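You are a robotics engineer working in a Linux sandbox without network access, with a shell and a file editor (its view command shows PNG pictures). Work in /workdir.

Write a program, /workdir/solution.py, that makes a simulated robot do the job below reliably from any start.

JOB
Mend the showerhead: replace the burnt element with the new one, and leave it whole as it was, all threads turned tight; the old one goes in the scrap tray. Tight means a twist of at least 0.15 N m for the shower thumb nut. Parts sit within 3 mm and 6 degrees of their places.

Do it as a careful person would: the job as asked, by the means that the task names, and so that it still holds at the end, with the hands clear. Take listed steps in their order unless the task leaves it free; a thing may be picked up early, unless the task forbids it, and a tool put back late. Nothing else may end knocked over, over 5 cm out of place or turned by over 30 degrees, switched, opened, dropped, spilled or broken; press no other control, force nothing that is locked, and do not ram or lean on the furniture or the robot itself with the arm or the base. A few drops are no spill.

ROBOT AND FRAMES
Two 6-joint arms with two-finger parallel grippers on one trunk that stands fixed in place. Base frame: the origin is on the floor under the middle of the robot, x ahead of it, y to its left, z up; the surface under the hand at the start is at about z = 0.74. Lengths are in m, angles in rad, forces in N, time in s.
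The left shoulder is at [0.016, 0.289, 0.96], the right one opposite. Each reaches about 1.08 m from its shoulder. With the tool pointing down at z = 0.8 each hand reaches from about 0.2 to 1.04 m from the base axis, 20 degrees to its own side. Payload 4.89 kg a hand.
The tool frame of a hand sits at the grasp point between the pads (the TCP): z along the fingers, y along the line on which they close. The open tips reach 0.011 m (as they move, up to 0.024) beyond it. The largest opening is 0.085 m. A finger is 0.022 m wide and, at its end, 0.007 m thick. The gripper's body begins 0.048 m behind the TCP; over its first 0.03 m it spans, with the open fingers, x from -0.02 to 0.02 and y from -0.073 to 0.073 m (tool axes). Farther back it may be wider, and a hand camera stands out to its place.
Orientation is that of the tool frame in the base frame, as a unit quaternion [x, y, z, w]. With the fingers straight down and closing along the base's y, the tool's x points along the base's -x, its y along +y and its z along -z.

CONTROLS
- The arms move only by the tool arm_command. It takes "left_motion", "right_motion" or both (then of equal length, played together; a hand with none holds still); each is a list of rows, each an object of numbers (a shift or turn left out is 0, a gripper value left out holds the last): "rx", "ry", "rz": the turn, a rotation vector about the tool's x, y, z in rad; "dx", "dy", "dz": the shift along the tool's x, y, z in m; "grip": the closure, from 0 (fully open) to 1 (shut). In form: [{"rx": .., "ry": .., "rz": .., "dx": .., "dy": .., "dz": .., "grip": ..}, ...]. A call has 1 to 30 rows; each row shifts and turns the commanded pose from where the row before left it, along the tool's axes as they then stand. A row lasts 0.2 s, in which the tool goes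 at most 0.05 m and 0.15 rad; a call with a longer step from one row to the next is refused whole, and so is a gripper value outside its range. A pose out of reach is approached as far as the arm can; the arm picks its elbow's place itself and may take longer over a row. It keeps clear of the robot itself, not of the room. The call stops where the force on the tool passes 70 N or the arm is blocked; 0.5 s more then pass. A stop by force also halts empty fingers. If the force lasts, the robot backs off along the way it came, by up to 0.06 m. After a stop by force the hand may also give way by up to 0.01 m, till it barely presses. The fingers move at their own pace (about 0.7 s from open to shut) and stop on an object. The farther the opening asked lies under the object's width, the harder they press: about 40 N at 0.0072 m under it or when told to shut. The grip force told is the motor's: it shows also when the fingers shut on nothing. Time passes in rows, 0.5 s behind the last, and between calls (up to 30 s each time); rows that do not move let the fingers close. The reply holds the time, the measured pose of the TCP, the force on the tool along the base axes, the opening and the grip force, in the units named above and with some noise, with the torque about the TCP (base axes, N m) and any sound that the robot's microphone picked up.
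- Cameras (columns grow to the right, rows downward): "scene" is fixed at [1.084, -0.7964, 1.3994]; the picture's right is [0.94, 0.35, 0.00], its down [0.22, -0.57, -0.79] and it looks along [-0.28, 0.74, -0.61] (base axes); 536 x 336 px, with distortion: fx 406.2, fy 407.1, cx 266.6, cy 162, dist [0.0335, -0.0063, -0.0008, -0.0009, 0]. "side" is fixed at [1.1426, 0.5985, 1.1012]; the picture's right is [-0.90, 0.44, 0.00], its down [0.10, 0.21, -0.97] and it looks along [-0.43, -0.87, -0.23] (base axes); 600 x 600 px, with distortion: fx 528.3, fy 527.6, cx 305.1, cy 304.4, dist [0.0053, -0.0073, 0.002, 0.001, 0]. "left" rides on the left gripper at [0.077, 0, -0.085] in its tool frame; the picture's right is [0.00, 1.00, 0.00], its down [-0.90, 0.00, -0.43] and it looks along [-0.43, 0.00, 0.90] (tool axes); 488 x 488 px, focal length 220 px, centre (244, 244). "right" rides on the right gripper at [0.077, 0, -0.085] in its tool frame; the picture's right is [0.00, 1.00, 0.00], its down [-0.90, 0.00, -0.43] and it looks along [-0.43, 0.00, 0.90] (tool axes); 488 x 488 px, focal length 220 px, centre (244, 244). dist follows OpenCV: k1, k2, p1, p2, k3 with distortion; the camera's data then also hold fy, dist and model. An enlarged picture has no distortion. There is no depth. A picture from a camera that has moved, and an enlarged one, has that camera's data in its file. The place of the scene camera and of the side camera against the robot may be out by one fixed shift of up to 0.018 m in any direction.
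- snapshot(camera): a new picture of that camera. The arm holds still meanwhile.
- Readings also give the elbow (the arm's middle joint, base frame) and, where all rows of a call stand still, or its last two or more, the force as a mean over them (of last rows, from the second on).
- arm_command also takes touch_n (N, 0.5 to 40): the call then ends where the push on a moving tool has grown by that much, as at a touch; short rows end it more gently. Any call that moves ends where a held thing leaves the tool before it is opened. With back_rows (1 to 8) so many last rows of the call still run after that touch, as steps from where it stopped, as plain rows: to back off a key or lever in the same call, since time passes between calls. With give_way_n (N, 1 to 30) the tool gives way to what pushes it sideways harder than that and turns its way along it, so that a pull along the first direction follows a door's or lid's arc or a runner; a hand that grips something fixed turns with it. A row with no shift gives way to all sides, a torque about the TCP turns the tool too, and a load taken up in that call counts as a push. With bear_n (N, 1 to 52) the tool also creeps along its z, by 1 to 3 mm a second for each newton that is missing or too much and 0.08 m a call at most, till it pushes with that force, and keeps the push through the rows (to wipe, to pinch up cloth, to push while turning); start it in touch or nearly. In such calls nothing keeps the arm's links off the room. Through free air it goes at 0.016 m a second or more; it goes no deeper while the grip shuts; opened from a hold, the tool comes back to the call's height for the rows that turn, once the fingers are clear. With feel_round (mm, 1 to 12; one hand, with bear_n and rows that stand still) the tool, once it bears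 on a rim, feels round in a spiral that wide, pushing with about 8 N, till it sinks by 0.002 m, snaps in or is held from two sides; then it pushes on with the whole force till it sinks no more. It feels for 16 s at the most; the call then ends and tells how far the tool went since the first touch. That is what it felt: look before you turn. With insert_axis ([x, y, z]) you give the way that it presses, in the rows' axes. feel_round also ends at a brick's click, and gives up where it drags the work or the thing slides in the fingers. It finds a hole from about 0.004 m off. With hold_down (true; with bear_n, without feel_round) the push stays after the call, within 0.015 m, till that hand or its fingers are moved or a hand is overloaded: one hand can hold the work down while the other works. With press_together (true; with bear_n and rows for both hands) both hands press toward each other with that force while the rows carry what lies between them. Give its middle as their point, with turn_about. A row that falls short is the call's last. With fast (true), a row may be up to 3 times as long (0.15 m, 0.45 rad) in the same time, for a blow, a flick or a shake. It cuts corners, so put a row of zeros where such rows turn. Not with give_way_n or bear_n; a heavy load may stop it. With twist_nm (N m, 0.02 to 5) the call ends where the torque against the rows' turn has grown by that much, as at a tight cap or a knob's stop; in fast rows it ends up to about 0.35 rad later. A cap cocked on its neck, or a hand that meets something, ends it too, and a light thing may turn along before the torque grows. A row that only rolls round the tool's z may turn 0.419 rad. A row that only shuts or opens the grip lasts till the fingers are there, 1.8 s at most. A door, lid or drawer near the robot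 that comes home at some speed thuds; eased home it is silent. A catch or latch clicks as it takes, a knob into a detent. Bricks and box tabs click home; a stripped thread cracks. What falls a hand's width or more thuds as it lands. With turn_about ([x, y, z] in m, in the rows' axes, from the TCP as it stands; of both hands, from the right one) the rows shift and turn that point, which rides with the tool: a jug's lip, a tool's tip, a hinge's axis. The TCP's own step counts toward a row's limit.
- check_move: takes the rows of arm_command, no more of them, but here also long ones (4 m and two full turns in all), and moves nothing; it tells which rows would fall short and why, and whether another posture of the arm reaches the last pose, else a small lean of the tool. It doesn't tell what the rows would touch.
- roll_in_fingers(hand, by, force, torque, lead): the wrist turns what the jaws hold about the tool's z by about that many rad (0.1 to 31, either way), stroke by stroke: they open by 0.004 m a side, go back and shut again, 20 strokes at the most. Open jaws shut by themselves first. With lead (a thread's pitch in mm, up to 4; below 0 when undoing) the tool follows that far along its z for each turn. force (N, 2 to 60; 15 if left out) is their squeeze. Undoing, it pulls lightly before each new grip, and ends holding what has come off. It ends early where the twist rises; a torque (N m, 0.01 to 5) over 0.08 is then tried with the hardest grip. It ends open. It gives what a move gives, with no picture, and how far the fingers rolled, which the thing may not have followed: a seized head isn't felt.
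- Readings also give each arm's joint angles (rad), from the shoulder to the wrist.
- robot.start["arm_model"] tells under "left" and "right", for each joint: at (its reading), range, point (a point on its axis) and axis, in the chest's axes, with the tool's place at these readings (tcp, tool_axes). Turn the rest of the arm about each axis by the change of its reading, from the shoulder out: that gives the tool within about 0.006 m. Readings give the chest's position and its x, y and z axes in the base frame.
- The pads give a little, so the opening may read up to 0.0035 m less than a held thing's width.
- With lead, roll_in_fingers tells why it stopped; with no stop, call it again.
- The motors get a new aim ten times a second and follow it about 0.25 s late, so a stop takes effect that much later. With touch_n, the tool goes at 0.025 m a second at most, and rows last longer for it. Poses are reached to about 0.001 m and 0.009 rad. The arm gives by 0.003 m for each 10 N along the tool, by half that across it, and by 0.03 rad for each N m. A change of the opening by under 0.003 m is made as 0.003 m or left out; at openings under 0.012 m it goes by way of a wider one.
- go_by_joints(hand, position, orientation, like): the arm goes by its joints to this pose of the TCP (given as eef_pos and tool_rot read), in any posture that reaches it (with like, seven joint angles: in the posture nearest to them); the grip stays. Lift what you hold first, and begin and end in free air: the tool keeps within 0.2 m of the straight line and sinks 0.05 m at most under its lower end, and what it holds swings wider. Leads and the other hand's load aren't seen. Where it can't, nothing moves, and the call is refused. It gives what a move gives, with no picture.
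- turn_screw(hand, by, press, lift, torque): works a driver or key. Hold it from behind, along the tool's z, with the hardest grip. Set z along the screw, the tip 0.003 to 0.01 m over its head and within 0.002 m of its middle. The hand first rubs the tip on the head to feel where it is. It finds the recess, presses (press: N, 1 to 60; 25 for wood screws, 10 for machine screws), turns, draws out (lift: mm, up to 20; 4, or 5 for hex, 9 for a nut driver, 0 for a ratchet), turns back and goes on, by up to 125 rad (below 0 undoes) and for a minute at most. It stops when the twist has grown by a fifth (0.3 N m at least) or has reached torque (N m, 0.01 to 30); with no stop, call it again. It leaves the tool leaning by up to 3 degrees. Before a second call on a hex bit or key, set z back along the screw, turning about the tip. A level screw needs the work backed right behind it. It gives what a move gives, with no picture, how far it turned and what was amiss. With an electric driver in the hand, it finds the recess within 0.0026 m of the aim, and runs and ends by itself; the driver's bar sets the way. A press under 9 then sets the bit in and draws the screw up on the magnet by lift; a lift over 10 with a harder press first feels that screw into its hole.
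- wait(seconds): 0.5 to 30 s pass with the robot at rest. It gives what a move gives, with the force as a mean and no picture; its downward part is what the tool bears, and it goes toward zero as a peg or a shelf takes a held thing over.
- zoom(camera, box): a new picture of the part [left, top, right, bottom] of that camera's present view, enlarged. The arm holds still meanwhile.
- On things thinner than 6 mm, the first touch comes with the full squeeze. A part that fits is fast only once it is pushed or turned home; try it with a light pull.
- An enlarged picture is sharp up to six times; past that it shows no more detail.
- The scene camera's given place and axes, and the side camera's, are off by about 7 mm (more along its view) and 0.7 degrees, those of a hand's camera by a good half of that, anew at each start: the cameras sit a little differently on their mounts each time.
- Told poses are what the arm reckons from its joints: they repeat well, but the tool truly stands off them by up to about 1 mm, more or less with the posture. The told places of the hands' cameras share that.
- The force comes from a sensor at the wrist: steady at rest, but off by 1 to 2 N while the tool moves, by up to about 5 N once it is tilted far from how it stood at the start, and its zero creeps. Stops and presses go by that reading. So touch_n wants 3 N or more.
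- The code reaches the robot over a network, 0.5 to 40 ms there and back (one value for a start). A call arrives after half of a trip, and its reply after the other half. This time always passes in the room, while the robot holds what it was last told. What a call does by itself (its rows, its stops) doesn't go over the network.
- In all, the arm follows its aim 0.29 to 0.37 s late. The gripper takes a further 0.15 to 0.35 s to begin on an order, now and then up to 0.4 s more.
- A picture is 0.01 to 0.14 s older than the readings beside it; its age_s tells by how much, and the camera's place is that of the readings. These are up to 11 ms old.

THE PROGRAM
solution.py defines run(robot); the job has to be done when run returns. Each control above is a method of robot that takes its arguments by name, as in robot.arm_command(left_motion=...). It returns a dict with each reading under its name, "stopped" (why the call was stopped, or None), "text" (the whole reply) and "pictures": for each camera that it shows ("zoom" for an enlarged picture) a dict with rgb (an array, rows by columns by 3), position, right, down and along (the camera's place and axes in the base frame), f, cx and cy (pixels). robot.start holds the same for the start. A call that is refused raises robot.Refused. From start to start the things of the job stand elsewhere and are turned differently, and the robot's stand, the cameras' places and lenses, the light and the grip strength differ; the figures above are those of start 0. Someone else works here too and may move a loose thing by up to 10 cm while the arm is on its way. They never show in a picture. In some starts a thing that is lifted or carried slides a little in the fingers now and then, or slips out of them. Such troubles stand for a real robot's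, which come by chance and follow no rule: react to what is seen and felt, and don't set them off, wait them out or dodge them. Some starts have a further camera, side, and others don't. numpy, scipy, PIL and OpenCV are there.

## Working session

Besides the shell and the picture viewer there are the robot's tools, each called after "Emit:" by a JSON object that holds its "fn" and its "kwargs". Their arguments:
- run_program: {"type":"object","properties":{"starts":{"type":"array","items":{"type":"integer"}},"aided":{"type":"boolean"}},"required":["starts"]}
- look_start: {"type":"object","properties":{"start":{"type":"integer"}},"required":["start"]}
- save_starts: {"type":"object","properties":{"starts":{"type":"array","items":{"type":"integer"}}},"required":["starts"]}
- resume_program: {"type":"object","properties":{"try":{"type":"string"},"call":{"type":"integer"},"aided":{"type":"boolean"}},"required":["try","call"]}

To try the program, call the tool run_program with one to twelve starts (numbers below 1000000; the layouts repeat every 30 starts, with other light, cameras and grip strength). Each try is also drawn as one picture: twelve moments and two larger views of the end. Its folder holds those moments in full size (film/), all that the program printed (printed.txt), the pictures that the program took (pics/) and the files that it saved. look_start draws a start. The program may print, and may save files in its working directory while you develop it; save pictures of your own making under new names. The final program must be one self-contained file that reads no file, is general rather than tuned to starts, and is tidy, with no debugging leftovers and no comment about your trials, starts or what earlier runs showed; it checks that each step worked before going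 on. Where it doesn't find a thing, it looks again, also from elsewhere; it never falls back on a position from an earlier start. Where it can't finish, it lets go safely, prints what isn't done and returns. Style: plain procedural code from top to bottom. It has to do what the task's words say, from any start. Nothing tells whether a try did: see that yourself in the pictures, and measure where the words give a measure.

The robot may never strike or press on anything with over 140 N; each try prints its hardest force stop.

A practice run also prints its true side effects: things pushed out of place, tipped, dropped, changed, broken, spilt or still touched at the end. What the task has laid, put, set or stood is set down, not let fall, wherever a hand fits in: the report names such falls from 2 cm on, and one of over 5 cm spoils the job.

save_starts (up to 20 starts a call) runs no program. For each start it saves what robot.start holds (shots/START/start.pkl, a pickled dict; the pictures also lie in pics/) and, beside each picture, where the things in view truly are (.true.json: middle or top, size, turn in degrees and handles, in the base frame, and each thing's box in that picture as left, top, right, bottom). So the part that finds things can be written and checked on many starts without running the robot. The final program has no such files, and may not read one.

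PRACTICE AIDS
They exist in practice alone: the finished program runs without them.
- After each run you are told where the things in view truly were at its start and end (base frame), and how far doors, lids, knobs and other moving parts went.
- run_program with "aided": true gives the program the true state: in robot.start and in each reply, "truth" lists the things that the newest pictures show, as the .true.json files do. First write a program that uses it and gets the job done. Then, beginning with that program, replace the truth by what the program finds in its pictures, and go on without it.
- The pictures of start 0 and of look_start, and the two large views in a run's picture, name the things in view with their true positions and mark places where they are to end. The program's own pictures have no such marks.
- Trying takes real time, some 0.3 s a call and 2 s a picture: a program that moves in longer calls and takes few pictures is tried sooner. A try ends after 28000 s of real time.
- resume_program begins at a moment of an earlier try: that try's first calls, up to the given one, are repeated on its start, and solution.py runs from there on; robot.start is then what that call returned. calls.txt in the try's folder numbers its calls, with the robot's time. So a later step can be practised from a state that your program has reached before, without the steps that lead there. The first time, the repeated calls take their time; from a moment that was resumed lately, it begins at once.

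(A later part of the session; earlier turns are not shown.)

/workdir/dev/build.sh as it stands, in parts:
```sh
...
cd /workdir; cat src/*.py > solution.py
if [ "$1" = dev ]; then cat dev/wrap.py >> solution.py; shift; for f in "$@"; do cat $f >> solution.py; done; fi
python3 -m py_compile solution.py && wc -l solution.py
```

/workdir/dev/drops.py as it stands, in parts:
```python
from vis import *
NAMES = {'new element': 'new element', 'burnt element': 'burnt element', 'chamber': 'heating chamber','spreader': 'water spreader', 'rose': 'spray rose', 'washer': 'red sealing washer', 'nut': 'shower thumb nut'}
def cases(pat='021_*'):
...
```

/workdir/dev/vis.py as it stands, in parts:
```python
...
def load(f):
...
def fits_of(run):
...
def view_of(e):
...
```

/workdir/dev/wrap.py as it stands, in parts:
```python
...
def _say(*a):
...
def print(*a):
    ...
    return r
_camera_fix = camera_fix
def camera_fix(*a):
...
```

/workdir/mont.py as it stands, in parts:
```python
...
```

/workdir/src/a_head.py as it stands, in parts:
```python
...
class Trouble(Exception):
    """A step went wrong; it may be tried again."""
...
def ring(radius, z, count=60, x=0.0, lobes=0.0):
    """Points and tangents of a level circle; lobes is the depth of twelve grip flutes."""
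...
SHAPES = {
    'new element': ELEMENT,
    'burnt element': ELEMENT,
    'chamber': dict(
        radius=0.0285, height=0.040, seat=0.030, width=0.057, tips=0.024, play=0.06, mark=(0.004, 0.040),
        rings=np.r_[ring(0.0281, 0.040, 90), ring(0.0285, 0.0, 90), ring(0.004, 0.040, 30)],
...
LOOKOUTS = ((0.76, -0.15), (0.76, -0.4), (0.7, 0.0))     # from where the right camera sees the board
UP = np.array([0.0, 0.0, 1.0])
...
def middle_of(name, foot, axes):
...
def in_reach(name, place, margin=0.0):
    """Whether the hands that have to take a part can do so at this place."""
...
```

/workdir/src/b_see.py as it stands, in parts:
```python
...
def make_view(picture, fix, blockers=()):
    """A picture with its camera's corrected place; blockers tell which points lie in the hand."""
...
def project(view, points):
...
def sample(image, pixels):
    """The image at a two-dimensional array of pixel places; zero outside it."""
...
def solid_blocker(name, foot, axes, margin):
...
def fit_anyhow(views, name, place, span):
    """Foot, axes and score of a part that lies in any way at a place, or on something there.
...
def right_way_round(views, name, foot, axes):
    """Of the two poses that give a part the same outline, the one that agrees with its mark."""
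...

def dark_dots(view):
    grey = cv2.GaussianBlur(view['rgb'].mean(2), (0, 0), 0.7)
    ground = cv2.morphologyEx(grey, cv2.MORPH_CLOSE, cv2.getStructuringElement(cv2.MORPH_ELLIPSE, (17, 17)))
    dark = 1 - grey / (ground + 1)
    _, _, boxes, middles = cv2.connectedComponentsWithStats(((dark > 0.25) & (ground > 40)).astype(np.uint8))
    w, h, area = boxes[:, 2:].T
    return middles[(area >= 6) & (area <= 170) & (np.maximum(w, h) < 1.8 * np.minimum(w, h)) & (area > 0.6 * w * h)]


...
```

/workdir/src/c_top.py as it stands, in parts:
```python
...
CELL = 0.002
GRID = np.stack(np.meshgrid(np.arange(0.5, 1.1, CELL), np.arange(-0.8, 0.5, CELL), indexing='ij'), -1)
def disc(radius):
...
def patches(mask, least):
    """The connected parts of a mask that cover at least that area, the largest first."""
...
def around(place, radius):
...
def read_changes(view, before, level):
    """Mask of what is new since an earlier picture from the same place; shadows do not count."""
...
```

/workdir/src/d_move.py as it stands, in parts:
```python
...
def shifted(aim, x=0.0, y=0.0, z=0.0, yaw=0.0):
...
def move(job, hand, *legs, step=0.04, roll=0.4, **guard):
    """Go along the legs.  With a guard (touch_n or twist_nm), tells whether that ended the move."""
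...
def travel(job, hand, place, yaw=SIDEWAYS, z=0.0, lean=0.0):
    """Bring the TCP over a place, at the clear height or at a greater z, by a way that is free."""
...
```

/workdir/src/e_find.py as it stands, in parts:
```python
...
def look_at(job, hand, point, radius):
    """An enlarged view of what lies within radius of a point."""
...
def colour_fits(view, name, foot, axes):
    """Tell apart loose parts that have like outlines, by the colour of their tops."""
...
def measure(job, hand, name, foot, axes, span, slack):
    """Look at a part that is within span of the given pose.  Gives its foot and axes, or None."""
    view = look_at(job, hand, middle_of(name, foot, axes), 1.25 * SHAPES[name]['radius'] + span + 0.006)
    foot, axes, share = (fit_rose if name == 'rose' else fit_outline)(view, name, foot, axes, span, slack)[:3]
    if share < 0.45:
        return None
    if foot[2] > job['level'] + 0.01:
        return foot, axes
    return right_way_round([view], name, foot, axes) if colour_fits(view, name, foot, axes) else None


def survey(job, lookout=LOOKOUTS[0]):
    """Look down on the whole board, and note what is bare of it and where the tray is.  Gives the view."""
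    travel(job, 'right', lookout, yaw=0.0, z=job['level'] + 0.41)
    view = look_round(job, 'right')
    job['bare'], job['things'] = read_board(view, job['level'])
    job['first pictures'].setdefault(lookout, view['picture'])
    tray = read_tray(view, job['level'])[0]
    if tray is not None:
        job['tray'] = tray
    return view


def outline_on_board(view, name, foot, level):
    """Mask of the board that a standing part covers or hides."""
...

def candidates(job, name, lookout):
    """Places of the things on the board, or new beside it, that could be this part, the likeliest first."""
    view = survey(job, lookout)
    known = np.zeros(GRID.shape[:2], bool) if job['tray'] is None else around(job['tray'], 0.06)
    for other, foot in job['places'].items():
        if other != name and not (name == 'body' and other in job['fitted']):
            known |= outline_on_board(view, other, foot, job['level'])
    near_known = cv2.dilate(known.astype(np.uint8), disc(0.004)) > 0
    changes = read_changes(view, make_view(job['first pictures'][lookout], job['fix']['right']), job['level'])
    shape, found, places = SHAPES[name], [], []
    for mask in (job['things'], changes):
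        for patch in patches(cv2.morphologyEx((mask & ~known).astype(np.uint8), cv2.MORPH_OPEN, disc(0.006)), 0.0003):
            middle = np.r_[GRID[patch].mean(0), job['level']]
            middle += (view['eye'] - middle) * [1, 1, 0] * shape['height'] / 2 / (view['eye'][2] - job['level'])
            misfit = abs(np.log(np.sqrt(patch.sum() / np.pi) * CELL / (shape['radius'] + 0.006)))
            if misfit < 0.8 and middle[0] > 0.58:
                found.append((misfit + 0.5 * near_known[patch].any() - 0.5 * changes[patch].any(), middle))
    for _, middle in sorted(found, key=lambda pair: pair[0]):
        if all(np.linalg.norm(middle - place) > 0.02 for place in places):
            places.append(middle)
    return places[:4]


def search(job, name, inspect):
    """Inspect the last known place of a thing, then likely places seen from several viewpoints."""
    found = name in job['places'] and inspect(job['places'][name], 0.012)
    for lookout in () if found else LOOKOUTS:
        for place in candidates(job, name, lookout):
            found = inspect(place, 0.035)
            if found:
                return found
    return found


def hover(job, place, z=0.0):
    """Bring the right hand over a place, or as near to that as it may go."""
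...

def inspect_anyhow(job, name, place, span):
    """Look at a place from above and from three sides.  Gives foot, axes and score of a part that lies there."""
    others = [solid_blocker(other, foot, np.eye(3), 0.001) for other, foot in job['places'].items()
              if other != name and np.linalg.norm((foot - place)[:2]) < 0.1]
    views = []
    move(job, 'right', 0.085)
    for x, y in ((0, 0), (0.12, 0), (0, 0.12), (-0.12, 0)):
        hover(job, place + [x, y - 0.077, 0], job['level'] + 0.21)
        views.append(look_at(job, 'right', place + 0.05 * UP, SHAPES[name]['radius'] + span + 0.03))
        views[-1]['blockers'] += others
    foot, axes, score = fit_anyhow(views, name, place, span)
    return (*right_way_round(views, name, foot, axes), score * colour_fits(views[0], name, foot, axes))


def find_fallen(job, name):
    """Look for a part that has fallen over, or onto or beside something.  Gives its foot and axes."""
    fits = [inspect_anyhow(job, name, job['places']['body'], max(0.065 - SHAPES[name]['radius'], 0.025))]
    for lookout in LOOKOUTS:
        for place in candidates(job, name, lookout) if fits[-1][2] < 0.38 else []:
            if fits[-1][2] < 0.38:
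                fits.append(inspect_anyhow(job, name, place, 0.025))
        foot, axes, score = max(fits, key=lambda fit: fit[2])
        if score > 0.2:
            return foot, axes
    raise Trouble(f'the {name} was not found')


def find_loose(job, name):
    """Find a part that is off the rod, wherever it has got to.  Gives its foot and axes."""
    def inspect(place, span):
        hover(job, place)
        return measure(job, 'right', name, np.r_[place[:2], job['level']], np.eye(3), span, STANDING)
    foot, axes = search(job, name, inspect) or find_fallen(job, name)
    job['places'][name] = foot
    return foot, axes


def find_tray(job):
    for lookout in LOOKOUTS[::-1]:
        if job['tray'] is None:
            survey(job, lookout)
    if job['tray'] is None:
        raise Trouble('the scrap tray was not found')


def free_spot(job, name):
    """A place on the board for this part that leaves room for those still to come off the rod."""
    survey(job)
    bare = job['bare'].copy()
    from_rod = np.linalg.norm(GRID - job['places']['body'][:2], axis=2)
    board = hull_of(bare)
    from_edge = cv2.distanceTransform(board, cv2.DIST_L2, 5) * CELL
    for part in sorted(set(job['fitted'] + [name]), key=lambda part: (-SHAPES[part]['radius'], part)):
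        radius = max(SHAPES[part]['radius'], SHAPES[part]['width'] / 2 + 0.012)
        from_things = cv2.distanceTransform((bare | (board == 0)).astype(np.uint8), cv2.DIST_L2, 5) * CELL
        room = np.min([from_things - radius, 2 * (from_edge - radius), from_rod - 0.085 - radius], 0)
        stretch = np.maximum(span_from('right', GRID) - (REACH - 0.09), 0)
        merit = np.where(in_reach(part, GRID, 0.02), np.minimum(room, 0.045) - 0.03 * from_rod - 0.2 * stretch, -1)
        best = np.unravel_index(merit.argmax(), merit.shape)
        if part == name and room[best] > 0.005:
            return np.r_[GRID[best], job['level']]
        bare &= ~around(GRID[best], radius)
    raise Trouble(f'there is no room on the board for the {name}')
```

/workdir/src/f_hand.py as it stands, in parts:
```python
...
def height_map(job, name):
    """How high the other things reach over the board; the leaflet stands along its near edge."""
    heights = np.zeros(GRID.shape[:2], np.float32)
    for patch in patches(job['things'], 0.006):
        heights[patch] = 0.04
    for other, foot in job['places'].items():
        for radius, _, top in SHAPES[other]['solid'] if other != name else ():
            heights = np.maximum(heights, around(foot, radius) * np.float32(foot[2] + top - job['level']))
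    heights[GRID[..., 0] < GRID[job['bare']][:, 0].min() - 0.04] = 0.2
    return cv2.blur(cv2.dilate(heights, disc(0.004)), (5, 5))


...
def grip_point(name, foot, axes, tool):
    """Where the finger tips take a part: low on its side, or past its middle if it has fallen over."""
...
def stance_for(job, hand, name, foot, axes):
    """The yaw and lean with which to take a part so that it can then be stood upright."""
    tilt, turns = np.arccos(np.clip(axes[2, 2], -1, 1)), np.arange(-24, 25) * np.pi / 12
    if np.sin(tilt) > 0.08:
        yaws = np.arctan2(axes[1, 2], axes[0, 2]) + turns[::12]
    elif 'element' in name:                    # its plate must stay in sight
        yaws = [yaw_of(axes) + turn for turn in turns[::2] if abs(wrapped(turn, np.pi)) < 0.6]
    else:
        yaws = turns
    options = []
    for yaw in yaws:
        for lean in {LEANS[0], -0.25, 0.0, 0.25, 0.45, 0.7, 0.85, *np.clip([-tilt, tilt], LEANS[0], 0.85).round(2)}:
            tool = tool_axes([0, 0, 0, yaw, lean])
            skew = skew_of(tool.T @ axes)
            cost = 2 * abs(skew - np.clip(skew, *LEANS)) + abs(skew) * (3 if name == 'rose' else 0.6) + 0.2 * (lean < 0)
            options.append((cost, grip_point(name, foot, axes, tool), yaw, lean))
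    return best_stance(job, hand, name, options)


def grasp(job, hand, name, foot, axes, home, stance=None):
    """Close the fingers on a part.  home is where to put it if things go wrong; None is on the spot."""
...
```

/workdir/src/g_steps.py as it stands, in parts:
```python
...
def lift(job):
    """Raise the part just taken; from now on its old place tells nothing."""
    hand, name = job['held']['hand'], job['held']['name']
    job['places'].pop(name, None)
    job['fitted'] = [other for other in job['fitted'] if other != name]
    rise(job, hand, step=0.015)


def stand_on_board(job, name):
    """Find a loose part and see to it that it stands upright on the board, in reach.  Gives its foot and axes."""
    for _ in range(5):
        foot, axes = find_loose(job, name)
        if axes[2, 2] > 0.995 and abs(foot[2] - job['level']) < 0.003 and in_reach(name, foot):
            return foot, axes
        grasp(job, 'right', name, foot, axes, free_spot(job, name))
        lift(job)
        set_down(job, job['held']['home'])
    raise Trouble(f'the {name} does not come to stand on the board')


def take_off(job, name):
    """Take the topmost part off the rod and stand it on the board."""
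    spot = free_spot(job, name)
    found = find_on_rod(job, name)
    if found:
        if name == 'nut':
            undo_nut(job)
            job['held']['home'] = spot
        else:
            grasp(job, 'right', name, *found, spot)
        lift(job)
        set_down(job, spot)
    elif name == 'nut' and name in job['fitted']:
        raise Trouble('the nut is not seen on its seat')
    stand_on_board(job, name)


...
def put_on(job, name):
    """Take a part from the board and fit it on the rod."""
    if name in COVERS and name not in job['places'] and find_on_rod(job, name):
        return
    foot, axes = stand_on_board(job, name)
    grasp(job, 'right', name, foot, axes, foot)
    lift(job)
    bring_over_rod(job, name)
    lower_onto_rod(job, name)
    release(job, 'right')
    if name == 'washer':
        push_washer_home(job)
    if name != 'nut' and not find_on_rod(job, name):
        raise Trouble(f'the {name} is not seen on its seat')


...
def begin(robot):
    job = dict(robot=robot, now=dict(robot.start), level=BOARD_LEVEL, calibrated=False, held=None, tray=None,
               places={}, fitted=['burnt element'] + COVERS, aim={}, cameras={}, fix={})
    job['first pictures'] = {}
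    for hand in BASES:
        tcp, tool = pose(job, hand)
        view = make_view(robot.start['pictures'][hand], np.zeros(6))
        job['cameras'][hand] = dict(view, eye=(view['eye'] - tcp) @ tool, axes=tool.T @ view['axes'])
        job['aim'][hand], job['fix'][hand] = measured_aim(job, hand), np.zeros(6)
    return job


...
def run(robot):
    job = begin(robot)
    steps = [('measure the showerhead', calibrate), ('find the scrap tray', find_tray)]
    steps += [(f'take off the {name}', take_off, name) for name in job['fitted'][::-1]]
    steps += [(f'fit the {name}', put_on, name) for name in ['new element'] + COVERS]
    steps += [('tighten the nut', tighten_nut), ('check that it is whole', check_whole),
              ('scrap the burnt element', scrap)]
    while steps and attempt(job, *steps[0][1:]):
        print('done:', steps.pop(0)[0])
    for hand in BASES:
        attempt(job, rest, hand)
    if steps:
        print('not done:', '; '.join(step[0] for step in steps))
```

```bash
cd /workdir; export PYTHONPATH=$PYTHONPATH:/workdir:/workdir/dev; python3 - <<'EOF'
from vis import *
F=fits_of('022_start2'); last=None
for e in F:
    t=e['truth'].get('spray rose')
    if t and t['centre']!=last: print(e['n'],t['centre']); last=t['centre']
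EOF
cat > dev/t_like.py <<'EOF'
from drops import *
def palette(view, name, foot, axes):
    inner = np.concatenate([ring(share * radius, z, 12)[:, :3] for radius, bottom, top in SHAPES[name]['solid']
                            for z in np.linspace(bottom, top, 5)[1:-1] for share in (0.5, 0.85)])
    shade = np.log(sample(cv2.GaussianBlur(view['rgb'], (0, 0), 1.5), project(view, inner @ axes.T + foot)[None])[0] + 20)
    return shade - 0.8 * shade.mean(1, keepdims=True)
def likeness(a,b,d=.08):
    near=np.linalg.norm(a[:,None]-b,axis=2)<d
    return min(near.any(0).mean(),near.any(1).mean())
if __name__=='__main__':
    print(open('dev/t_any.py').read())
EOF
python3 dev/t_like.py; ls /tmp/*.pkl dev
```

```text
4 [0.76, -0.138, 0.814]
115 [0.838, -0.347, 0.78]
214 [0.799, -0.326, 0.78]
from drops import *
from multiprocessing import Pool
C=[c for c in cases() if c['sides']]
if len(sys.argv)>1: C=[c for c in C if any(a in c['name'] for a in sys.argv[1:])]
def work(c):
    V=[view_of(e) for e in [c['above']]+c['sides']]; v=V[0]; t=c['t']; name=c['name']; t0=time.time()
    mid=v['eye']+v['axes']@np.r_[(np.array([244,244])-v['centre'])/v['f'],1]
    ray=mid-v['eye']; place=v['eye']+ray*(c['above']['level']-v['eye'][2])/ray[2]
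    f=fit_anyhow(V,name,place,0.02); m=f[0]+f[1][:,2]*SHAPES[name]['height']/2
    return f,f"{c['id'][5:]} {name[:6]} q{f[2]:.2f} tilt {tiltof(f[1]):.0f}/{t['tilt']} err {((m-t['centre'])*1e3).round(0)} t{time.time()-t0:.0f}"
if __name__=='__main__':
    R=Pool(2).map(work,C,1); ims=[]
    for c,(f,txt) in zip(C,R):
        print(txt); v=view_of(c['sides'][0]); im=v['picture']['rgb'].copy()
        P,_=outline(v,c['name'],*f[:2])
        for u in project(v,P@f[1].T+f[0]): cv2.circle(im,tuple(int(q) for q in u+.5),2,(0,255,0),-1)
        ims.append(Image.fromarray(im[40:450,40:450]).resize((200,200)))
    mont(ims,'m.png',8,0,[c['id'] for c in C]); pickle.dump({c['id']:r[0] for c,r in zip(C,R)},open('/tmp/any.pkl','wb'))

/tmp/any.pkl
/tmp/nutviews.pkl

dev:
build.sh
cal011.pkl
dots0.py
dots1.py
drops.py
fix.pkl
lib.py
m1.py
m2.py
meas.py
mk.sh
show.py
t1.py
t10.py
t2.py
t3.py
t4.py
t5.py
t6.py
t7.py
t8.py
t9.py
t_any.py
t_cand.py
t_chg.py
t_like.py
t_mark.py
vis.py
wrap.py
x_drop.py
x_drop2.py
x_slip.py
x_torque.py
x_washer.py
```

```bash
cd /workdir; export PYTHONPATH=$PYTHONPATH:/workdir:/workdir/dev OMP_NUM_THREADS=1 OPENBLAS_NUM_THREADS=1; cat > dev/t_false.py <<'EOF'
# fits of the wrong part / empty places -> /tmp/false.pkl
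from drops import *
from multiprocessing import Pool
cv2.setNumThreads(1)
def ref_of(run,name,F):
    for e in F:
        for f in e['fits']:
            if f['name']==name and f['result'][2]>.45: return (e,f['result'][:2])
jobs=[]
F=fits_of('022_start2'); G=[i for i,e in enumerate(F) if 'any' in e]
for i in G[:4]+[G[10]]:
    for name in ['nut','new element','burnt element','chamber','spreader','washer']:
        jobs.append(dict(id='022:%d'%F[i]['n'],E=F[i:i+4],name=name,place=F[i]['any']['place'],ref=ref_of('',name,F),true=name=='new element' and i==G[10]))
for k,c in enumerate(c for c in cases() if c['sides']):
    F=fits_of(c['above']['run']); v=view_of(c['above'])
    mid=v['eye']+v['axes']@np.r_[(np.array([244,244])-v['centre'])/v['f'],1]; ray=mid-v['eye']; place=v['eye']+ray*(c['above']['level']-v['eye'][2])/ray[2]
    others=[n for n in ['nut','new element','burnt element','chamber','spreader','washer'] if n!=c['name'] and ref_of('',n,F)]
    for name in [c['name'],others[k%len(others)]]:
        jobs.append(dict(id=c['id'],E=[c['above']]+c['sides'],name=name,place=place,ref=ref_of('',name,F),true=name==c['name'],there=c['name']))
def work(j):
    return dict(j,fit=fit_anyhow([view_of(e) for e in j['E']],j['name'],j['place'],0.025))
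if __name__=='__main__':
    print(len(jobs)); pickle.dump(Pool(2).map(work,jobs,1),open('/tmp/false.pkl','wb'))
EOF
time python3 dev/t_false.py
```

```text
74
real	7m31.064s
user	13m54.352s
sys	0m50.166s
```

```bash
cd /workdir; export PYTHONPATH=$PYTHONPATH:/workdir:/workdir/dev; cat > dev/t_like2.py <<'EOF'
from t_like import *
R=pickle.load(open('/tmp/false.pkl','rb'))
for j in sorted(R,key=lambda j:(j['name'],not j['true'])):
    if not j['ref']: print('noref',j['id'],j['name']); continue
    ref=palette(view_of(j['ref'][0]),j['name'],*j['ref'][1]); V=[view_of(e) for e in j['E']]
    P=np.concatenate([palette(v,j['name'],*j['fit'][:2]) for v in V])
    t=j['E'][0]['truth'].get(NAMES[j['name']]); err=np.linalg.norm(middle_of(j['name'],*j['fit'][:2])-t['centre'])*1e3 if t else -1
    print('%-14s %-12s %-5s %-13s q %.2f'%(j['name'],j['id'],j['true'],j.get('there',''),j['fit'][2]),'like',' '.join('%.2f'%likeness(P,ref,d) for d in (.04,.06,.1)),'med %.2f'%np.linalg.norm(np.median(P,0)-np.median(ref,0)),'err %.0f'%err)
EOF
python3 dev/t_like2.py
```

```text
burnt element  start62:245  True  burnt element q 0.27 like 0.82 0.82 0.84 med 0.16 err 4
burnt element  start65:285  True  burnt element q 0.25 like 0.80 0.85 0.86 med 0.06 err 2
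burnt element  start69:257  True  burnt element q 0.21 like 0.51 0.66 0.82 med 0.10 err 6
burnt element  start77:288  True  burnt element q 0.30 like 0.82 0.83 0.86 med 0.15 err 5
burnt element  022:254      False               q 0.15 like 0.00 0.00 0.00 med 0.38 err 111
burnt element  022:270      False               q 0.36 like 0.00 0.00 0.06 med 0.28 err 349
burnt element  022:283      False               q 0.18 like 0.02 0.06 0.18 med 0.25 err 255
burnt element  022:296      False               q 0.33 like 0.00 0.00 0.00 med 0.32 err 108
burnt element  022:493      False               q 0.36 like 0.01 0.05 0.14 med 0.26 err 252
burnt element  start69:222  False chamber       q 0.18 like 0.00 0.00 0.01 med 0.28 err 128
chamber        start64:205  True  chamber       q 0.54 like 0.82 0.92 0.92 med 0.05 err 0
chamber        start69:222  True  chamber       q 0.67 like 0.66 0.79 0.92 med 0.05 err 1
chamber        start71:196  True  chamber       q 0.47 like 0.90 0.92 0.92 med 0.03 err 2
chamber        start73:196  True  chamber       q 0.50 like 0.92 0.92 0.92 med 0.03 err 0
chamber        022:254      False               q 0.24 like 0.00 0.03 0.23 med 0.13 err 197
chamber        022:270      False               q 0.36 like 0.00 0.00 0.00 med 0.75 err 229
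chamber        022:283      False               q 0.14 like 0.01 0.03 0.12 med 0.42 err 324
chamber        022:296      False               q 0.34 like 0.16 0.18 0.30 med 0.08 err 126
chamber        022:493      False               q 0.18 like 0.00 0.02 0.11 med 0.43 err 323
chamber        start62:245  False burnt element q 0.22 like 0.01 0.01 0.05 med 0.43 err 61
chamber        start65:93   False nut           q 0.16 like 0.13 0.15 0.23 med 0.31 err -1
new element    022:493      True                q 0.36 like 0.47 0.85 0.96 med 0.17 err 1
new element    start67:279  True  new element   q 0.41 like 0.53 0.67 0.92 med 0.26 err 1
new element    022:254      False               q 0.15 like 0.03 0.63 0.69 med 0.05 err 153
new element    022:270      False               q 0.36 like 0.00 0.00 0.01 med 0.46 err 591
new element    022:283      False               q 0.18 like 0.44 0.86 0.96 med 0.17 err 8
new element    022:296      False               q 0.33 like 0.48 0.73 0.75 med 0.08 err 205
new element    start69:188  False spreader      q 0.16 like 0.02 0.22 0.75 med 0.10 err 101
new element    start77:95   False nut           q 0.17 like 0.03 0.06 0.32 med 0.25 err 75
new element    start77:288  False burnt element q 0.30 like 0.00 0.01 0.06 med 0.53 err 298
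nut            start61:78   True  nut           q 0.31 like 0.57 0.66 0.93 med 0.03 err 2
nut            start63:95   True  nut           q 0.27 like 0.43 0.49 0.55 med 0.24 err 4
nut            start64:94   True  nut           q 0.47 like 0.33 0.46 0.67 med 0.21 err 2
nut            start65:93   True  nut           q 0.41 like 0.56 0.64 0.79 med 0.17 err 3
nut            start67:94   True  nut           q 0.39 like 0.76 0.79 0.93 med 0.09 err 3
nut            start71:75   True  nut           q 0.40 like 0.53 0.72 0.85 med 0.14 err 2
nut            start73:75   True  nut           q 0.41 like 0.44 0.59 0.73 med 0.19 err 2
nut            start74:75   True  nut           q 0.38 like 0.61 0.62 0.79 med 0.15 err 4
nut            start77:95   True  nut           q 0.34 like 0.49 0.78 0.90 med 0.05 err 3
nut            022:254      False               q 0.14 like 0.11 0.11 0.19 med 0.27 err 180
nut            022:270      False               q 0.23 like 0.00 0.00 0.00 med 0.29 err 564
nut            022:283      False               q 0.22 like 0.18 0.29 0.43 med 0.29 err 129
nut            022:296      False               q 0.39 like 0.33 0.49 0.67 med 0.19 err 204
nut            022:493      False               q 0.20 like 0.23 0.42 0.67 med 0.30 err 129
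nut            start64:205  False chamber       q 0.12 like 0.10 0.12 0.46 med 0.20 err 219
nut            start67:279  False new element   q 0.36 like 0.01 0.06 0.33 med 0.26 err 78
nut            start71:196  False chamber       q 0.17 like 0.06 0.08 0.15 med 0.26 err 179
rose           start61:135  True  rose          q 0.51 like 0.88 0.91 0.98 med 0.07 err 2
rose           start74:132  True  rose          q 0.51 like 0.91 0.93 0.98 med 0.06 err 1
spreader       start64:173  True  spreader      q 0.79 like 0.69 0.78 0.81 med 0.03 err 1
spreader       start69:188  True  spreader      q 0.66 like 0.65 0.74 0.75 med 0.06 err 1
spreader       022:254      False               q 0.29 like 0.01 0.02 0.08 med 0.59 err 221
spreader       022:270      False               q 0.45 like 0.00 0.00 0.00 med 1.12 err 646
spreader       022:283      False               q 0.26 like 0.00 0.00 0.00 med 0.58 err 76
spreader       022:296      False               q 0.45 like 0.00 0.00 0.07 med 0.65 err 305
spreader       022:493      False               q 0.25 like 0.00 0.00 0.00 med 0.57 err 75
spreader       start64:94   False nut           q 0.22 like 0.00 0.00 0.00 med 1.15 err -1
spreader       start65:285  False burnt element q 0.13 like 0.00 0.00 0.01 med 0.70 err 275
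spreader       start69:257  False burnt element q 0.35 like 0.00 0.00 0.00 med 1.06 err 438
spreader       start73:75   False nut           q 0.20 like 0.00 0.00 0.00 med 0.83 err -1
washer         022:254      False               q 0.30 like 0.07 0.08 0.08 med 0.39 err 175
washer         022:270      False               q 0.28 like 0.00 0.00 0.16 med 0.13 err 560
washer         022:283      False               q 0.30 like 0.00 0.00 0.01 med 0.51 err 140
washer         022:296      False               q 0.30 like 0.00 0.00 0.00 med 0.57 err 177
washer         022:493      False               q 0.28 like 0.00 0.00 0.01 med 0.51 err 140
washer         start61:78   False nut           q 0.14 like 0.00 0.00 0.00 med 0.48 err 293
washer         start61:135  False rose          q 0.17 like 0.01 0.02 0.02 med 0.64 err 213
washer         start63:95   False nut           q 0.25 like 0.00 0.00 0.00 med 0.60 err 451
washer         start64:173  False spreader      q 0.20 like 0.00 0.00 0.00 med 0.45 err 287
washer         start67:94   False nut           q 0.24 like 0.00 0.00 0.00 med 0.37 err 278
washer         start71:75   False nut           q 0.24 like 0.08 0.11 0.11 med 0.29 err 182
washer         start73:196  False chamber       q 0.14 like 0.00 0.00 0.00 med 0.66 err 289
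washer         start74:75   False nut           q 0.18 like 0.00 0.00 0.00 med 0.49 err 199
washer         start74:132  False rose          q 0.26 like 0.00 0.00 0.00 med 0.72 err 145
```

```bash
cd /workdir; python3 - <<'EOF'
def sub(p,a,b):
    s=open(p).read(); assert s.count(a)==1,(p,a,s.count(a)); open(p,'w').write(s.replace(a,b))
sub('src/b_see.py','''def dark_dots(view):''','''def palette(view, name, foot, axes):
    """The colours inside a part's outline, with their brightness counting little."""
    inner = np.concatenate([ring(share * radius, z, 12)[:, :3] for radius, bottom, top in SHAPES[name]['solid']
                            for z in np.linspace(bottom, top, 5)[1:-1] for share in (0.5, 0.85)])
    pixels = project(view, inner @ axes.T + foot)
    shade = np.log(sample(cv2.GaussianBlur(view['rgb'], (0, 0), 1.5), pixels[None])[0] + 20)
    return shade - 0.8 * shade.mean(1, keepdims=True)


def likeness(colours, others):
    """The share of either palette that the other one has too."""
    near = np.linalg.norm(colours[:, None] - others, axis=2) < 0.06
    return min(near.any(0).mean(), near.any(1).mean())


def dark_dots(view):''')
p='src/e_find.py'
sub(p,'''    if share < 0.45:
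        return None
    if foot[2] > job['level'] + 0.01:
        return foot, axes
    return right_way_round([view], name, foot, axes) if colour_fits(view, name, foot, axes) else None
''','''    loose = foot[2] < job['level'] + 0.01 and name != 'body'
    if share < 0.45 or loose and not colour_fits(view, name, foot, axes):
        return None
    if name != 'body' and not job['held']:
        job['palettes'][name] = palette(view, name, foot, axes)
    return right_way_round([view], name, foot, axes) if loose else (foot, axes)
''')
sub(p,'''    travel(job, 'right', lookout, yaw=0.0, z=job['level'] + 0.41)
''','''    move(job, 'right', 0.085)
    travel(job, 'right', lookout, yaw=0.0, z=job['level'] + 0.41)
''')
sub(p,"    job['first pictures'].setdefault(lookout, view['picture'])\n","    job['surveys'][lookout] = view['picture']\n")
s=open(p).read()
a=s.index('def candidates('); b=s.index('def search(')
s=s[:a]+'''def candidates(job, name, lookout):
    """Places of things that could be this part, and whether they are new since the last lift; the likeliest first."""
    view = survey(job, lookout)
    known = np.zeros(GRID.shape[:2], bool) if job['tray'] is None else around(job['tray'], 0.06)
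    for other, foot in job['places'].items():
        if other != name and not (name == 'body' and other in job['fitted']):
            known |= outline_on_board(view, other, foot, job['level'])
    before = make_view(job['before'].get(lookout, view['picture']), job['fix']['right'])
    new = read_changes(view, before, job['level']) & ~job['bare']
    shape, found = SHAPES[name], []
    for cost, mask in ((0.0, new & ~known), (0.5, job['things'] & ~known), (1.0, new)):
        for patch in patches(cv2.morphologyEx(mask.astype(np.uint8), cv2.MORPH_OPEN, disc(0.006)), 0.0003):
            middle = np.r_[GRID[patch].mean(0), job['level']]
            middle += (view['eye'] - middle) * [1, 1, 0] * shape['height'] / 2 / (view['eye'][2] - job['level'])
            misfit = abs(np.log(np.sqrt(patch.sum() / np.pi) * CELL / (shape['radius'] + 0.006)))
            if misfit < 0.8 and middle[0] > 0.58 and all(np.linalg.norm(middle - place) > 0.02 for _, place, _ in found):
                found.append((cost + misfit, middle, (new & ~known)[patch].mean() > 0.1))
    return [candidate[1:] for candidate in sorted(found, key=lambda candidate: candidate[0])[:5]]


'''+s[b:]
s=s.replace("        for place in candidates(job, name, lookout):\n            found = inspect","        for place, _ in candidates(job, name, lookout):\n            found = inspect")
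a=s.index('def inspect_anyhow('); b=s.index('def find_loose(')
s=s[:a]+'''def inspect_anyhow(job, name, place, span):
    """Look at a place from above and from three sides.  Gives foot and axes if the part lies there, else None."""
    others = [solid_blocker(other, foot, np.eye(3), 0.001) for other, foot in job['places'].items()
              if other != name and np.linalg.norm((foot - place)[:2]) < 0.1]
    views, place = [], np.r_[place[:2], job['level']]
    for x, y in ((0, 0), (0.12, 0), (0, 0.12), (-0.12, 0)):
        hover(job, place + [x, y - 0.077, 0], job['level'] + 0.21)
        views.append(look_at(job, 'right', place + 0.05 * UP, SHAPES[name]['radius'] + span + 0.03))
        views[-1]['blockers'] += others
    foot, axes, score = fit_anyhow(views, name, place, span)
    colours = np.concatenate([palette(view, name, foot, axes) for view in views])
    if score > 0.2 and likeness(colours, job['palettes'].get(name, colours)) > 0.35:
        return right_way_round(views, name, foot, axes)
    return None


def find_fallen(job, name):
    """Look for a part that has fallen over, or onto or beside something.  Gives its foot and axes."""
    for lookout in LOOKOUTS:
        seen = candidates(job, name, lookout)
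        places = [place for place, new in seen if new]
        if lookout == LOOKOUTS[0]:
            places += [job['places'][other] for other in (name, 'body') if other in job['places']]
        for place in places + [place for place, new in seen if not new]:
            span = 0.065 - SHAPES[name]['radius'] if place is job['places']['body'] else 0.0
            found = inspect_anyhow(job, name, place, max(span, 0.033))
            if found:
                return found
    raise Trouble(f'the {name} was not found')


'''+s[b:]
s=s.replace('''def find_tray(job):''','''def take_stock(job, name):
    """Look over the board before a part is taken, and find again any other that has been shifted."""
    survey(job)
    shifted_parts = [other for other, foot in job['places'].items() if other not in job['fitted'] + ['body', name]
                     and job['bare'][around(foot, SHAPES[other]['solid'][0][0])].mean() > 0.2]
    for other in shifted_parts:
        find_loose(job, other)
    if shifted_parts:
        survey(job)


def find_tray(job):''')
s=s.replace('''    survey(job)
    bare = job['bare'].copy()''','''    bare = job['bare'].copy()''')
open(p,'w').write(s)
p='src/f_hand.py'
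sub(p,'''    heights[GRID[..., 0] < GRID[job['bare']][:, 0].min() - 0.04] = 0.2
    return cv2.blur(cv2.dilate(heights, disc(0.004)), (5, 5))
''','''    leaflet = np.clip(3 * (GRID[job['bare']][:, 0].min() - 0.015 - GRID[..., 0]), 0, 0.27)
    return cv2.blur(cv2.dilate(np.maximum(heights, leaflet.astype(np.float32)), disc(0.004)), (5, 5))
''')
sub(p,'''    """How high the other things reach over the board; the leaflet stands along its near edge."""''','''    """How high the other things reach over the board; the leaflet leans back from its near edge."""''')
sub(p,'''            options.append((cost, grip_point(name, foot, axes, tool), yaw, lean))''','''            options.append((cost + 0.3 * (lean != 0 and tilt < 0.08), grip_point(name, foot, axes, tool), yaw, lean))''')
p='src/g_steps.py'
sub(p,'''    job['places'].pop(name, None)
''','''    job['places'].pop(name, None)
    job['before'] = dict(job['surveys'])
''')
sub(p,'''        if axes[2, 2] > 0.995 and abs(foot[2] - job['level']) < 0.003 and in_reach(name, foot):
            return foot, axes
        grasp(job, 'right', name, foot, axes, free_spot(job, name))
''','''        if axes[2, 2] > 0.997 and abs(foot[2] - job['level']) < 0.003 and in_reach(name, foot):
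            if stance_for(job, 'right', name, foot, axes)[1] == 0:
                return foot, axes
        take_stock(job, name)
        grasp(job, 'right', name, foot, axes, free_spot(job, name))
''')
sub(p,'''    spot = free_spot(job, name)
    found = find_on_rod''','''    take_stock(job, name)
    spot = free_spot(job, name)
    found = find_on_rod''')
sub(p,'''        return
    foot, axes = stand_on_board(job, name)
    grasp(job, 'right', name, foot, axes, foot)''','''        return
    take_stock(job, name)
    foot, axes = stand_on_board(job, name)
    grasp(job, 'right', name, foot, axes, foot)''')
sub(p,'''        return
    foot, axes = stand_on_board(job, name)
    hand =''','''        return
    take_stock(job, name)
    foot, axes = stand_on_board(job, name)
    hand =''')
sub(p,"aim={}, cameras={}, fix={})\n    job['first pictures'] = {}\n","aim={}, cameras={}, fix={},\n               surveys={}, before={}, palettes={})\n")
sub(p,"('find the scrap tray', find_tray)]","('find the scrap tray', find_tray),\n             ('find the new element', find_loose, 'new element')]")
p='dev/wrap.py'
sub(p,'''_camera_fix = camera_fix''','''_likeness = likeness
def likeness(a, b):
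    r = _likeness(a, b); _say('   likeness %.2f' % r); return r
_candidates = candidates
def candidates(job, name, lookout):
    r = _candidates(job, name, lookout); _say('   candidates', name, *['%s%s' % (p[:2] * 1e3, '*' * int(n)) for p, n in r]); return r
_camera_fix = camera_fix''')
EOF
sed -n '/^def measure(/,/^def survey/p' src/e_find.py; dev/build.sh dev
```

```text
def measure(job, hand, name, foot, axes, span, slack):
    """Look at a part that is within span of the given pose.  Gives its foot and axes, or None."""
    view = look_at(job, hand, middle_of(name, foot, axes), 1.25 * SHAPES[name]['radius'] + span + 0.006)
    foot, axes, share = (fit_rose if name == 'rose' else fit_outline)(view, name, foot, axes, span, slack)[:3]
    loose = foot[2] < job['level'] + 0.01 and name != 'body'
    if share < 0.45 or loose and not colour_fits(view, name, foot, axes):
        return None
    if name != 'body' and not job['held']:
        job['palettes'][name] = palette(view, name, foot, axes)
    return right_way_round([view], name, foot, axes) if loose else (foot, axes)


def survey(job, lookout=LOOKOUTS[0]):
1437 solution.py
```

Emit:
{"fn": "run_program", "kwargs": {"starts": [31,2,3,4,5,6], "aided": true}}

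```text
start 31: the program ran to its end; ended at 702 s after 465 calls; force stops 0; side effects: none; picture: runs/023_start31/film.png
truly, at the start (base frame, m): showerhead body middle [0.867, -0.155, 0.802], turned 110.0 degrees; new element middle [0.648, -0.348, 0.764], turned -20.0 degrees; spray rose middle [0.88, -0.19, 0.814], turned 110.0 degrees; red sealing washer middle [0.88, -0.19, 0.848], turned 110.0 degrees; shower thumb nut middle [0.88, -0.19, 0.859], turned 110.0 degrees; shower scrap top [0.695, 0.154, 0.752], turned 89.0 degrees; showerhead leaflet middle [0.503, -0.15, 0.873], turned 90.0 degrees; scrap tray middle [0.695, 0.154, 0.759], turned 89.0 degrees
truly, at the end (base frame, m): showerhead body middle [0.87, -0.155, 0.802], turned 110.0 degrees; new element middle [0.882, -0.191, 0.794], turned 110.0 degrees; spray rose middle [0.883, -0.19, 0.814], turned 112.0 degrees; red sealing washer middle [0.883, -0.19, 0.848], turned 112.0 degrees; shower thumb nut middle [0.882, -0.19, 0.859], turned -106.0 degrees; burnt element middle [0.695, 0.156, 0.768], turned 118.0 degrees; shower scrap top [0.695, 0.155, 0.752], turned 89.0 degrees; showerhead leaflet middle [0.503, -0.15, 0.873], turned 90.0 degrees
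end at 701.8 calls 465

start 2: the program ran to its end; ended at 774 s after 492 calls; force stops 0; side effects: none; picture: runs/023_start2/film.png
truly, at the start (base frame, m): showerhead body middle [0.769, -0.102, 0.802], turned 76.0 degrees; new element middle [0.745, -0.263, 0.764], turned 64.0 degrees; spray rose middle [0.76, -0.138, 0.814], turned 76.0 degrees; red sealing washer middle [0.76, -0.138, 0.848], turned 76.0 degrees; shower thumb nut middle [0.76, -0.138, 0.859], turned 76.0 degrees; shower scrap top [0.704, 0.242, 0.752], turned 90.0 degrees; showerhead leaflet middle [0.501, -0.075, 0.873], turned 91.0 degrees; scrap tray middle [0.704, 0.242, 0.759], turned 90.0 degrees; repair board middle [0.787, -0.049, 0.744], turned 90.0 degrees
truly, at the end (base frame, m): showerhead body middle [0.769, -0.103, 0.802], turned 76.0 degrees; new element middle [0.76, -0.139, 0.794], turned 77.0 degrees; spray rose middle [0.76, -0.139, 0.814], turned 70.0 degrees; red sealing washer middle [0.76, -0.138, 0.848], turned 66.0 degrees; shower thumb nut middle [0.76, -0.139, 0.859], turned -141.0 degrees; burnt element middle [0.697, 0.241, 0.768], turned 90.0 degrees; shower scrap top [0.705, 0.242, 0.752], turned 90.0 degrees
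[320] trouble: the new element is not between the fingers
end at 774.1 calls 492

start 3: the program ran to its end; ended at 764 s after 473 calls; force stops 0; side effects: none; picture: runs/023_start3/film.png
truly, at the start (base frame, m): showerhead body middle [0.863, -0.161, 0.802], turned 95.0 degrees; new element middle [0.754, -0.134, 0.764], turned -29.0 degrees; spray rose middle [0.866, -0.197, 0.814], turned 95.0 degrees; red sealing washer middle [0.866, -0.197, 0.848], turned 95.0 degrees; shower thumb nut middle [0.866, -0.197, 0.859], turned 95.0 degrees; shower scrap top [0.693, 0.203, 0.752], turned 90.0 degrees; showerhead leaflet middle [0.501, -0.085, 0.873], turned 89.0 degrees; scrap tray middle [0.693, 0.203, 0.759], turned 90.0 degrees; repair board middle [0.776, -0.087, 0.744], turned 90.0 degrees
truly, at the end (base frame, m): showerhead body middle [0.866, -0.162, 0.802], turned 96.0 degrees; new element middle [0.87, -0.198, 0.794], turned -84.0 degrees; spray rose middle [0.87, -0.199, 0.814], turned 96.0 degrees; red sealing washer middle [0.87, -0.199, 0.848], turned 99.0 degrees; shower thumb nut middle [0.869, -0.199, 0.859], turned -123.0 degrees; burnt element middle [0.693, 0.204, 0.768], turned 90.0 degrees; shower scrap top [0.694, 0.204, 0.752], turned 90.0 degrees
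end at 763.7 calls 473

start 4: the program ran to its end; ended at 761 s after 483 calls; force stops 0; side effects: none; picture: runs/023_start4/film.png
truly, at the start (base frame, m): showerhead body middle [0.73, -0.12, 0.802], turned 127.0 degrees; new element middle [0.737, -0.311, 0.764], turned -59.0 degrees; spray rose middle [0.753, -0.149, 0.814], turned 127.0 degrees; red sealing washer middle [0.753, -0.149, 0.848], turned 127.0 degrees; shower thumb nut middle [0.753, -0.149, 0.859], turned 127.0 degrees; shower scrap top [0.702, 0.143, 0.752], turned 89.0 degrees; scrap tray middle [0.702, 0.143, 0.759], turned 89.0 degrees; showerhead leaflet middle [0.503, -0.15, 0.873], turned 90.0 degrees
truly, at the end (base frame, m): showerhead body middle [0.734, -0.119, 0.802], turned 125.0 degrees; new element middle [0.755, -0.148, 0.794], turned -55.0 degrees; spray rose middle [0.756, -0.149, 0.814], turned 121.0 degrees; red sealing washer middle [0.756, -0.149, 0.848], turned 109.0 degrees; shower thumb nut middle [0.756, -0.149, 0.859], turned -105.0 degrees; burnt element middle [0.7, 0.143, 0.768], turned 112.0 degrees; shower scrap top [0.702, 0.144, 0.752], turned 89.0 degrees; showerhead leaflet middle [0.503, -0.15, 0.873], turned 90.0 degrees
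[448] trouble: the rose is not between the fingers
end at 761.1 calls 483

start 5: the program ran to its end; ended at 838 s after 542 calls; force stops 0; side effects: none; picture: runs/023_start5/film.png
truly, at the start (base frame, m): showerhead body middle [0.768, -0.226, 0.802], turned 117.0 degrees; new element middle [0.713, -0.387, 0.764], turned -58.0 degrees; spray rose middle [0.785, -0.259, 0.814], turned 117.0 degrees; red sealing washer middle [0.785, -0.259, 0.848], turned 117.0 degrees; shower thumb nut middle [0.785, -0.259, 0.859], turned 117.0 degrees; shower scrap top [0.737, 0.055, 0.752], turned 91.0 degrees; showerhead leaflet middle [0.547, -0.217, 0.873], turned 91.0 degrees; scrap tray middle [0.737, 0.055, 0.759], turned 91.0 degrees
truly, at the end (base frame, m): showerhead body middle [0.771, -0.225, 0.802], turned 118.0 degrees; new element middle [0.789, -0.258, 0.794], turned -63.0 degrees; spray rose middle [0.789, -0.258, 0.814], turned 116.0 degrees; red sealing washer middle [0.789, -0.258, 0.848], turned 101.0 degrees; shower thumb nut middle [0.789, -0.258, 0.859], turned -104.0 degrees; burnt element middle [0.736, 0.056, 0.768], turned 119.0 degrees; shower scrap top [0.737, 0.055, 0.752], turned 91.0 degrees; showerhead leaflet middle [0.547, -0.217, 0.873], turned 91.0 degrees
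[383] trouble: the new element does not go onto the rod
end at 838.5 calls 542

start 6: the program ran to its end; ended at 863 s after 629 calls; force stops 0; side effects: none; picture: runs/023_start6/film.png
truly, at the start (base frame, m): showerhead body middle [0.867, -0.078, 0.802], turned 114.0 degrees; new element middle [0.747, -0.158, 0.764], turned -106.0 degrees; spray rose middle [0.882, -0.111, 0.814], turned 114.0 degrees; red sealing washer middle [0.882, -0.111, 0.848], turned 114.0 degrees; shower thumb nut middle [0.882, -0.111, 0.859], turned 114.0 degrees; shower scrap top [0.693, 0.198, 0.752], turned 91.0 degrees; showerhead leaflet middle [0.5, -0.099, 0.873], turned 90.0 degrees; scrap tray middle [0.693, 0.198, 0.759], turned 91.0 degrees
truly, at the end (base frame, m): showerhead body middle [0.867, -0.079, 0.802], turned 116.0 degrees; new element middle [0.884, -0.112, 0.794], turned -65.0 degrees; spray rose middle [0.885, -0.112, 0.814], turned 115.0 degrees; red sealing washer middle [0.886, -0.112, 0.856], turned 102.0 degrees; shower thumb nut middle [0.696, -0.235, 0.756], turned -22.0 degrees; burnt element middle [0.692, 0.063, 0.764], turned 120.0 degrees; shower scrap top [0.693, 0.198, 0.752], turned 91.0 degrees
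[509] trouble: the washer is not seen on its seat
[591] trouble: the washer is not between the fingers
[678] trouble: the washer is not between the fingers
[768] trouble: the washer is not between the fingers
[856] trouble: the washer is not between the fingers
[864] not done: fit the washer; fit the nut; tighten the nut; check that it is whole; scrap the burnt element
end at 863.5 calls 629
```

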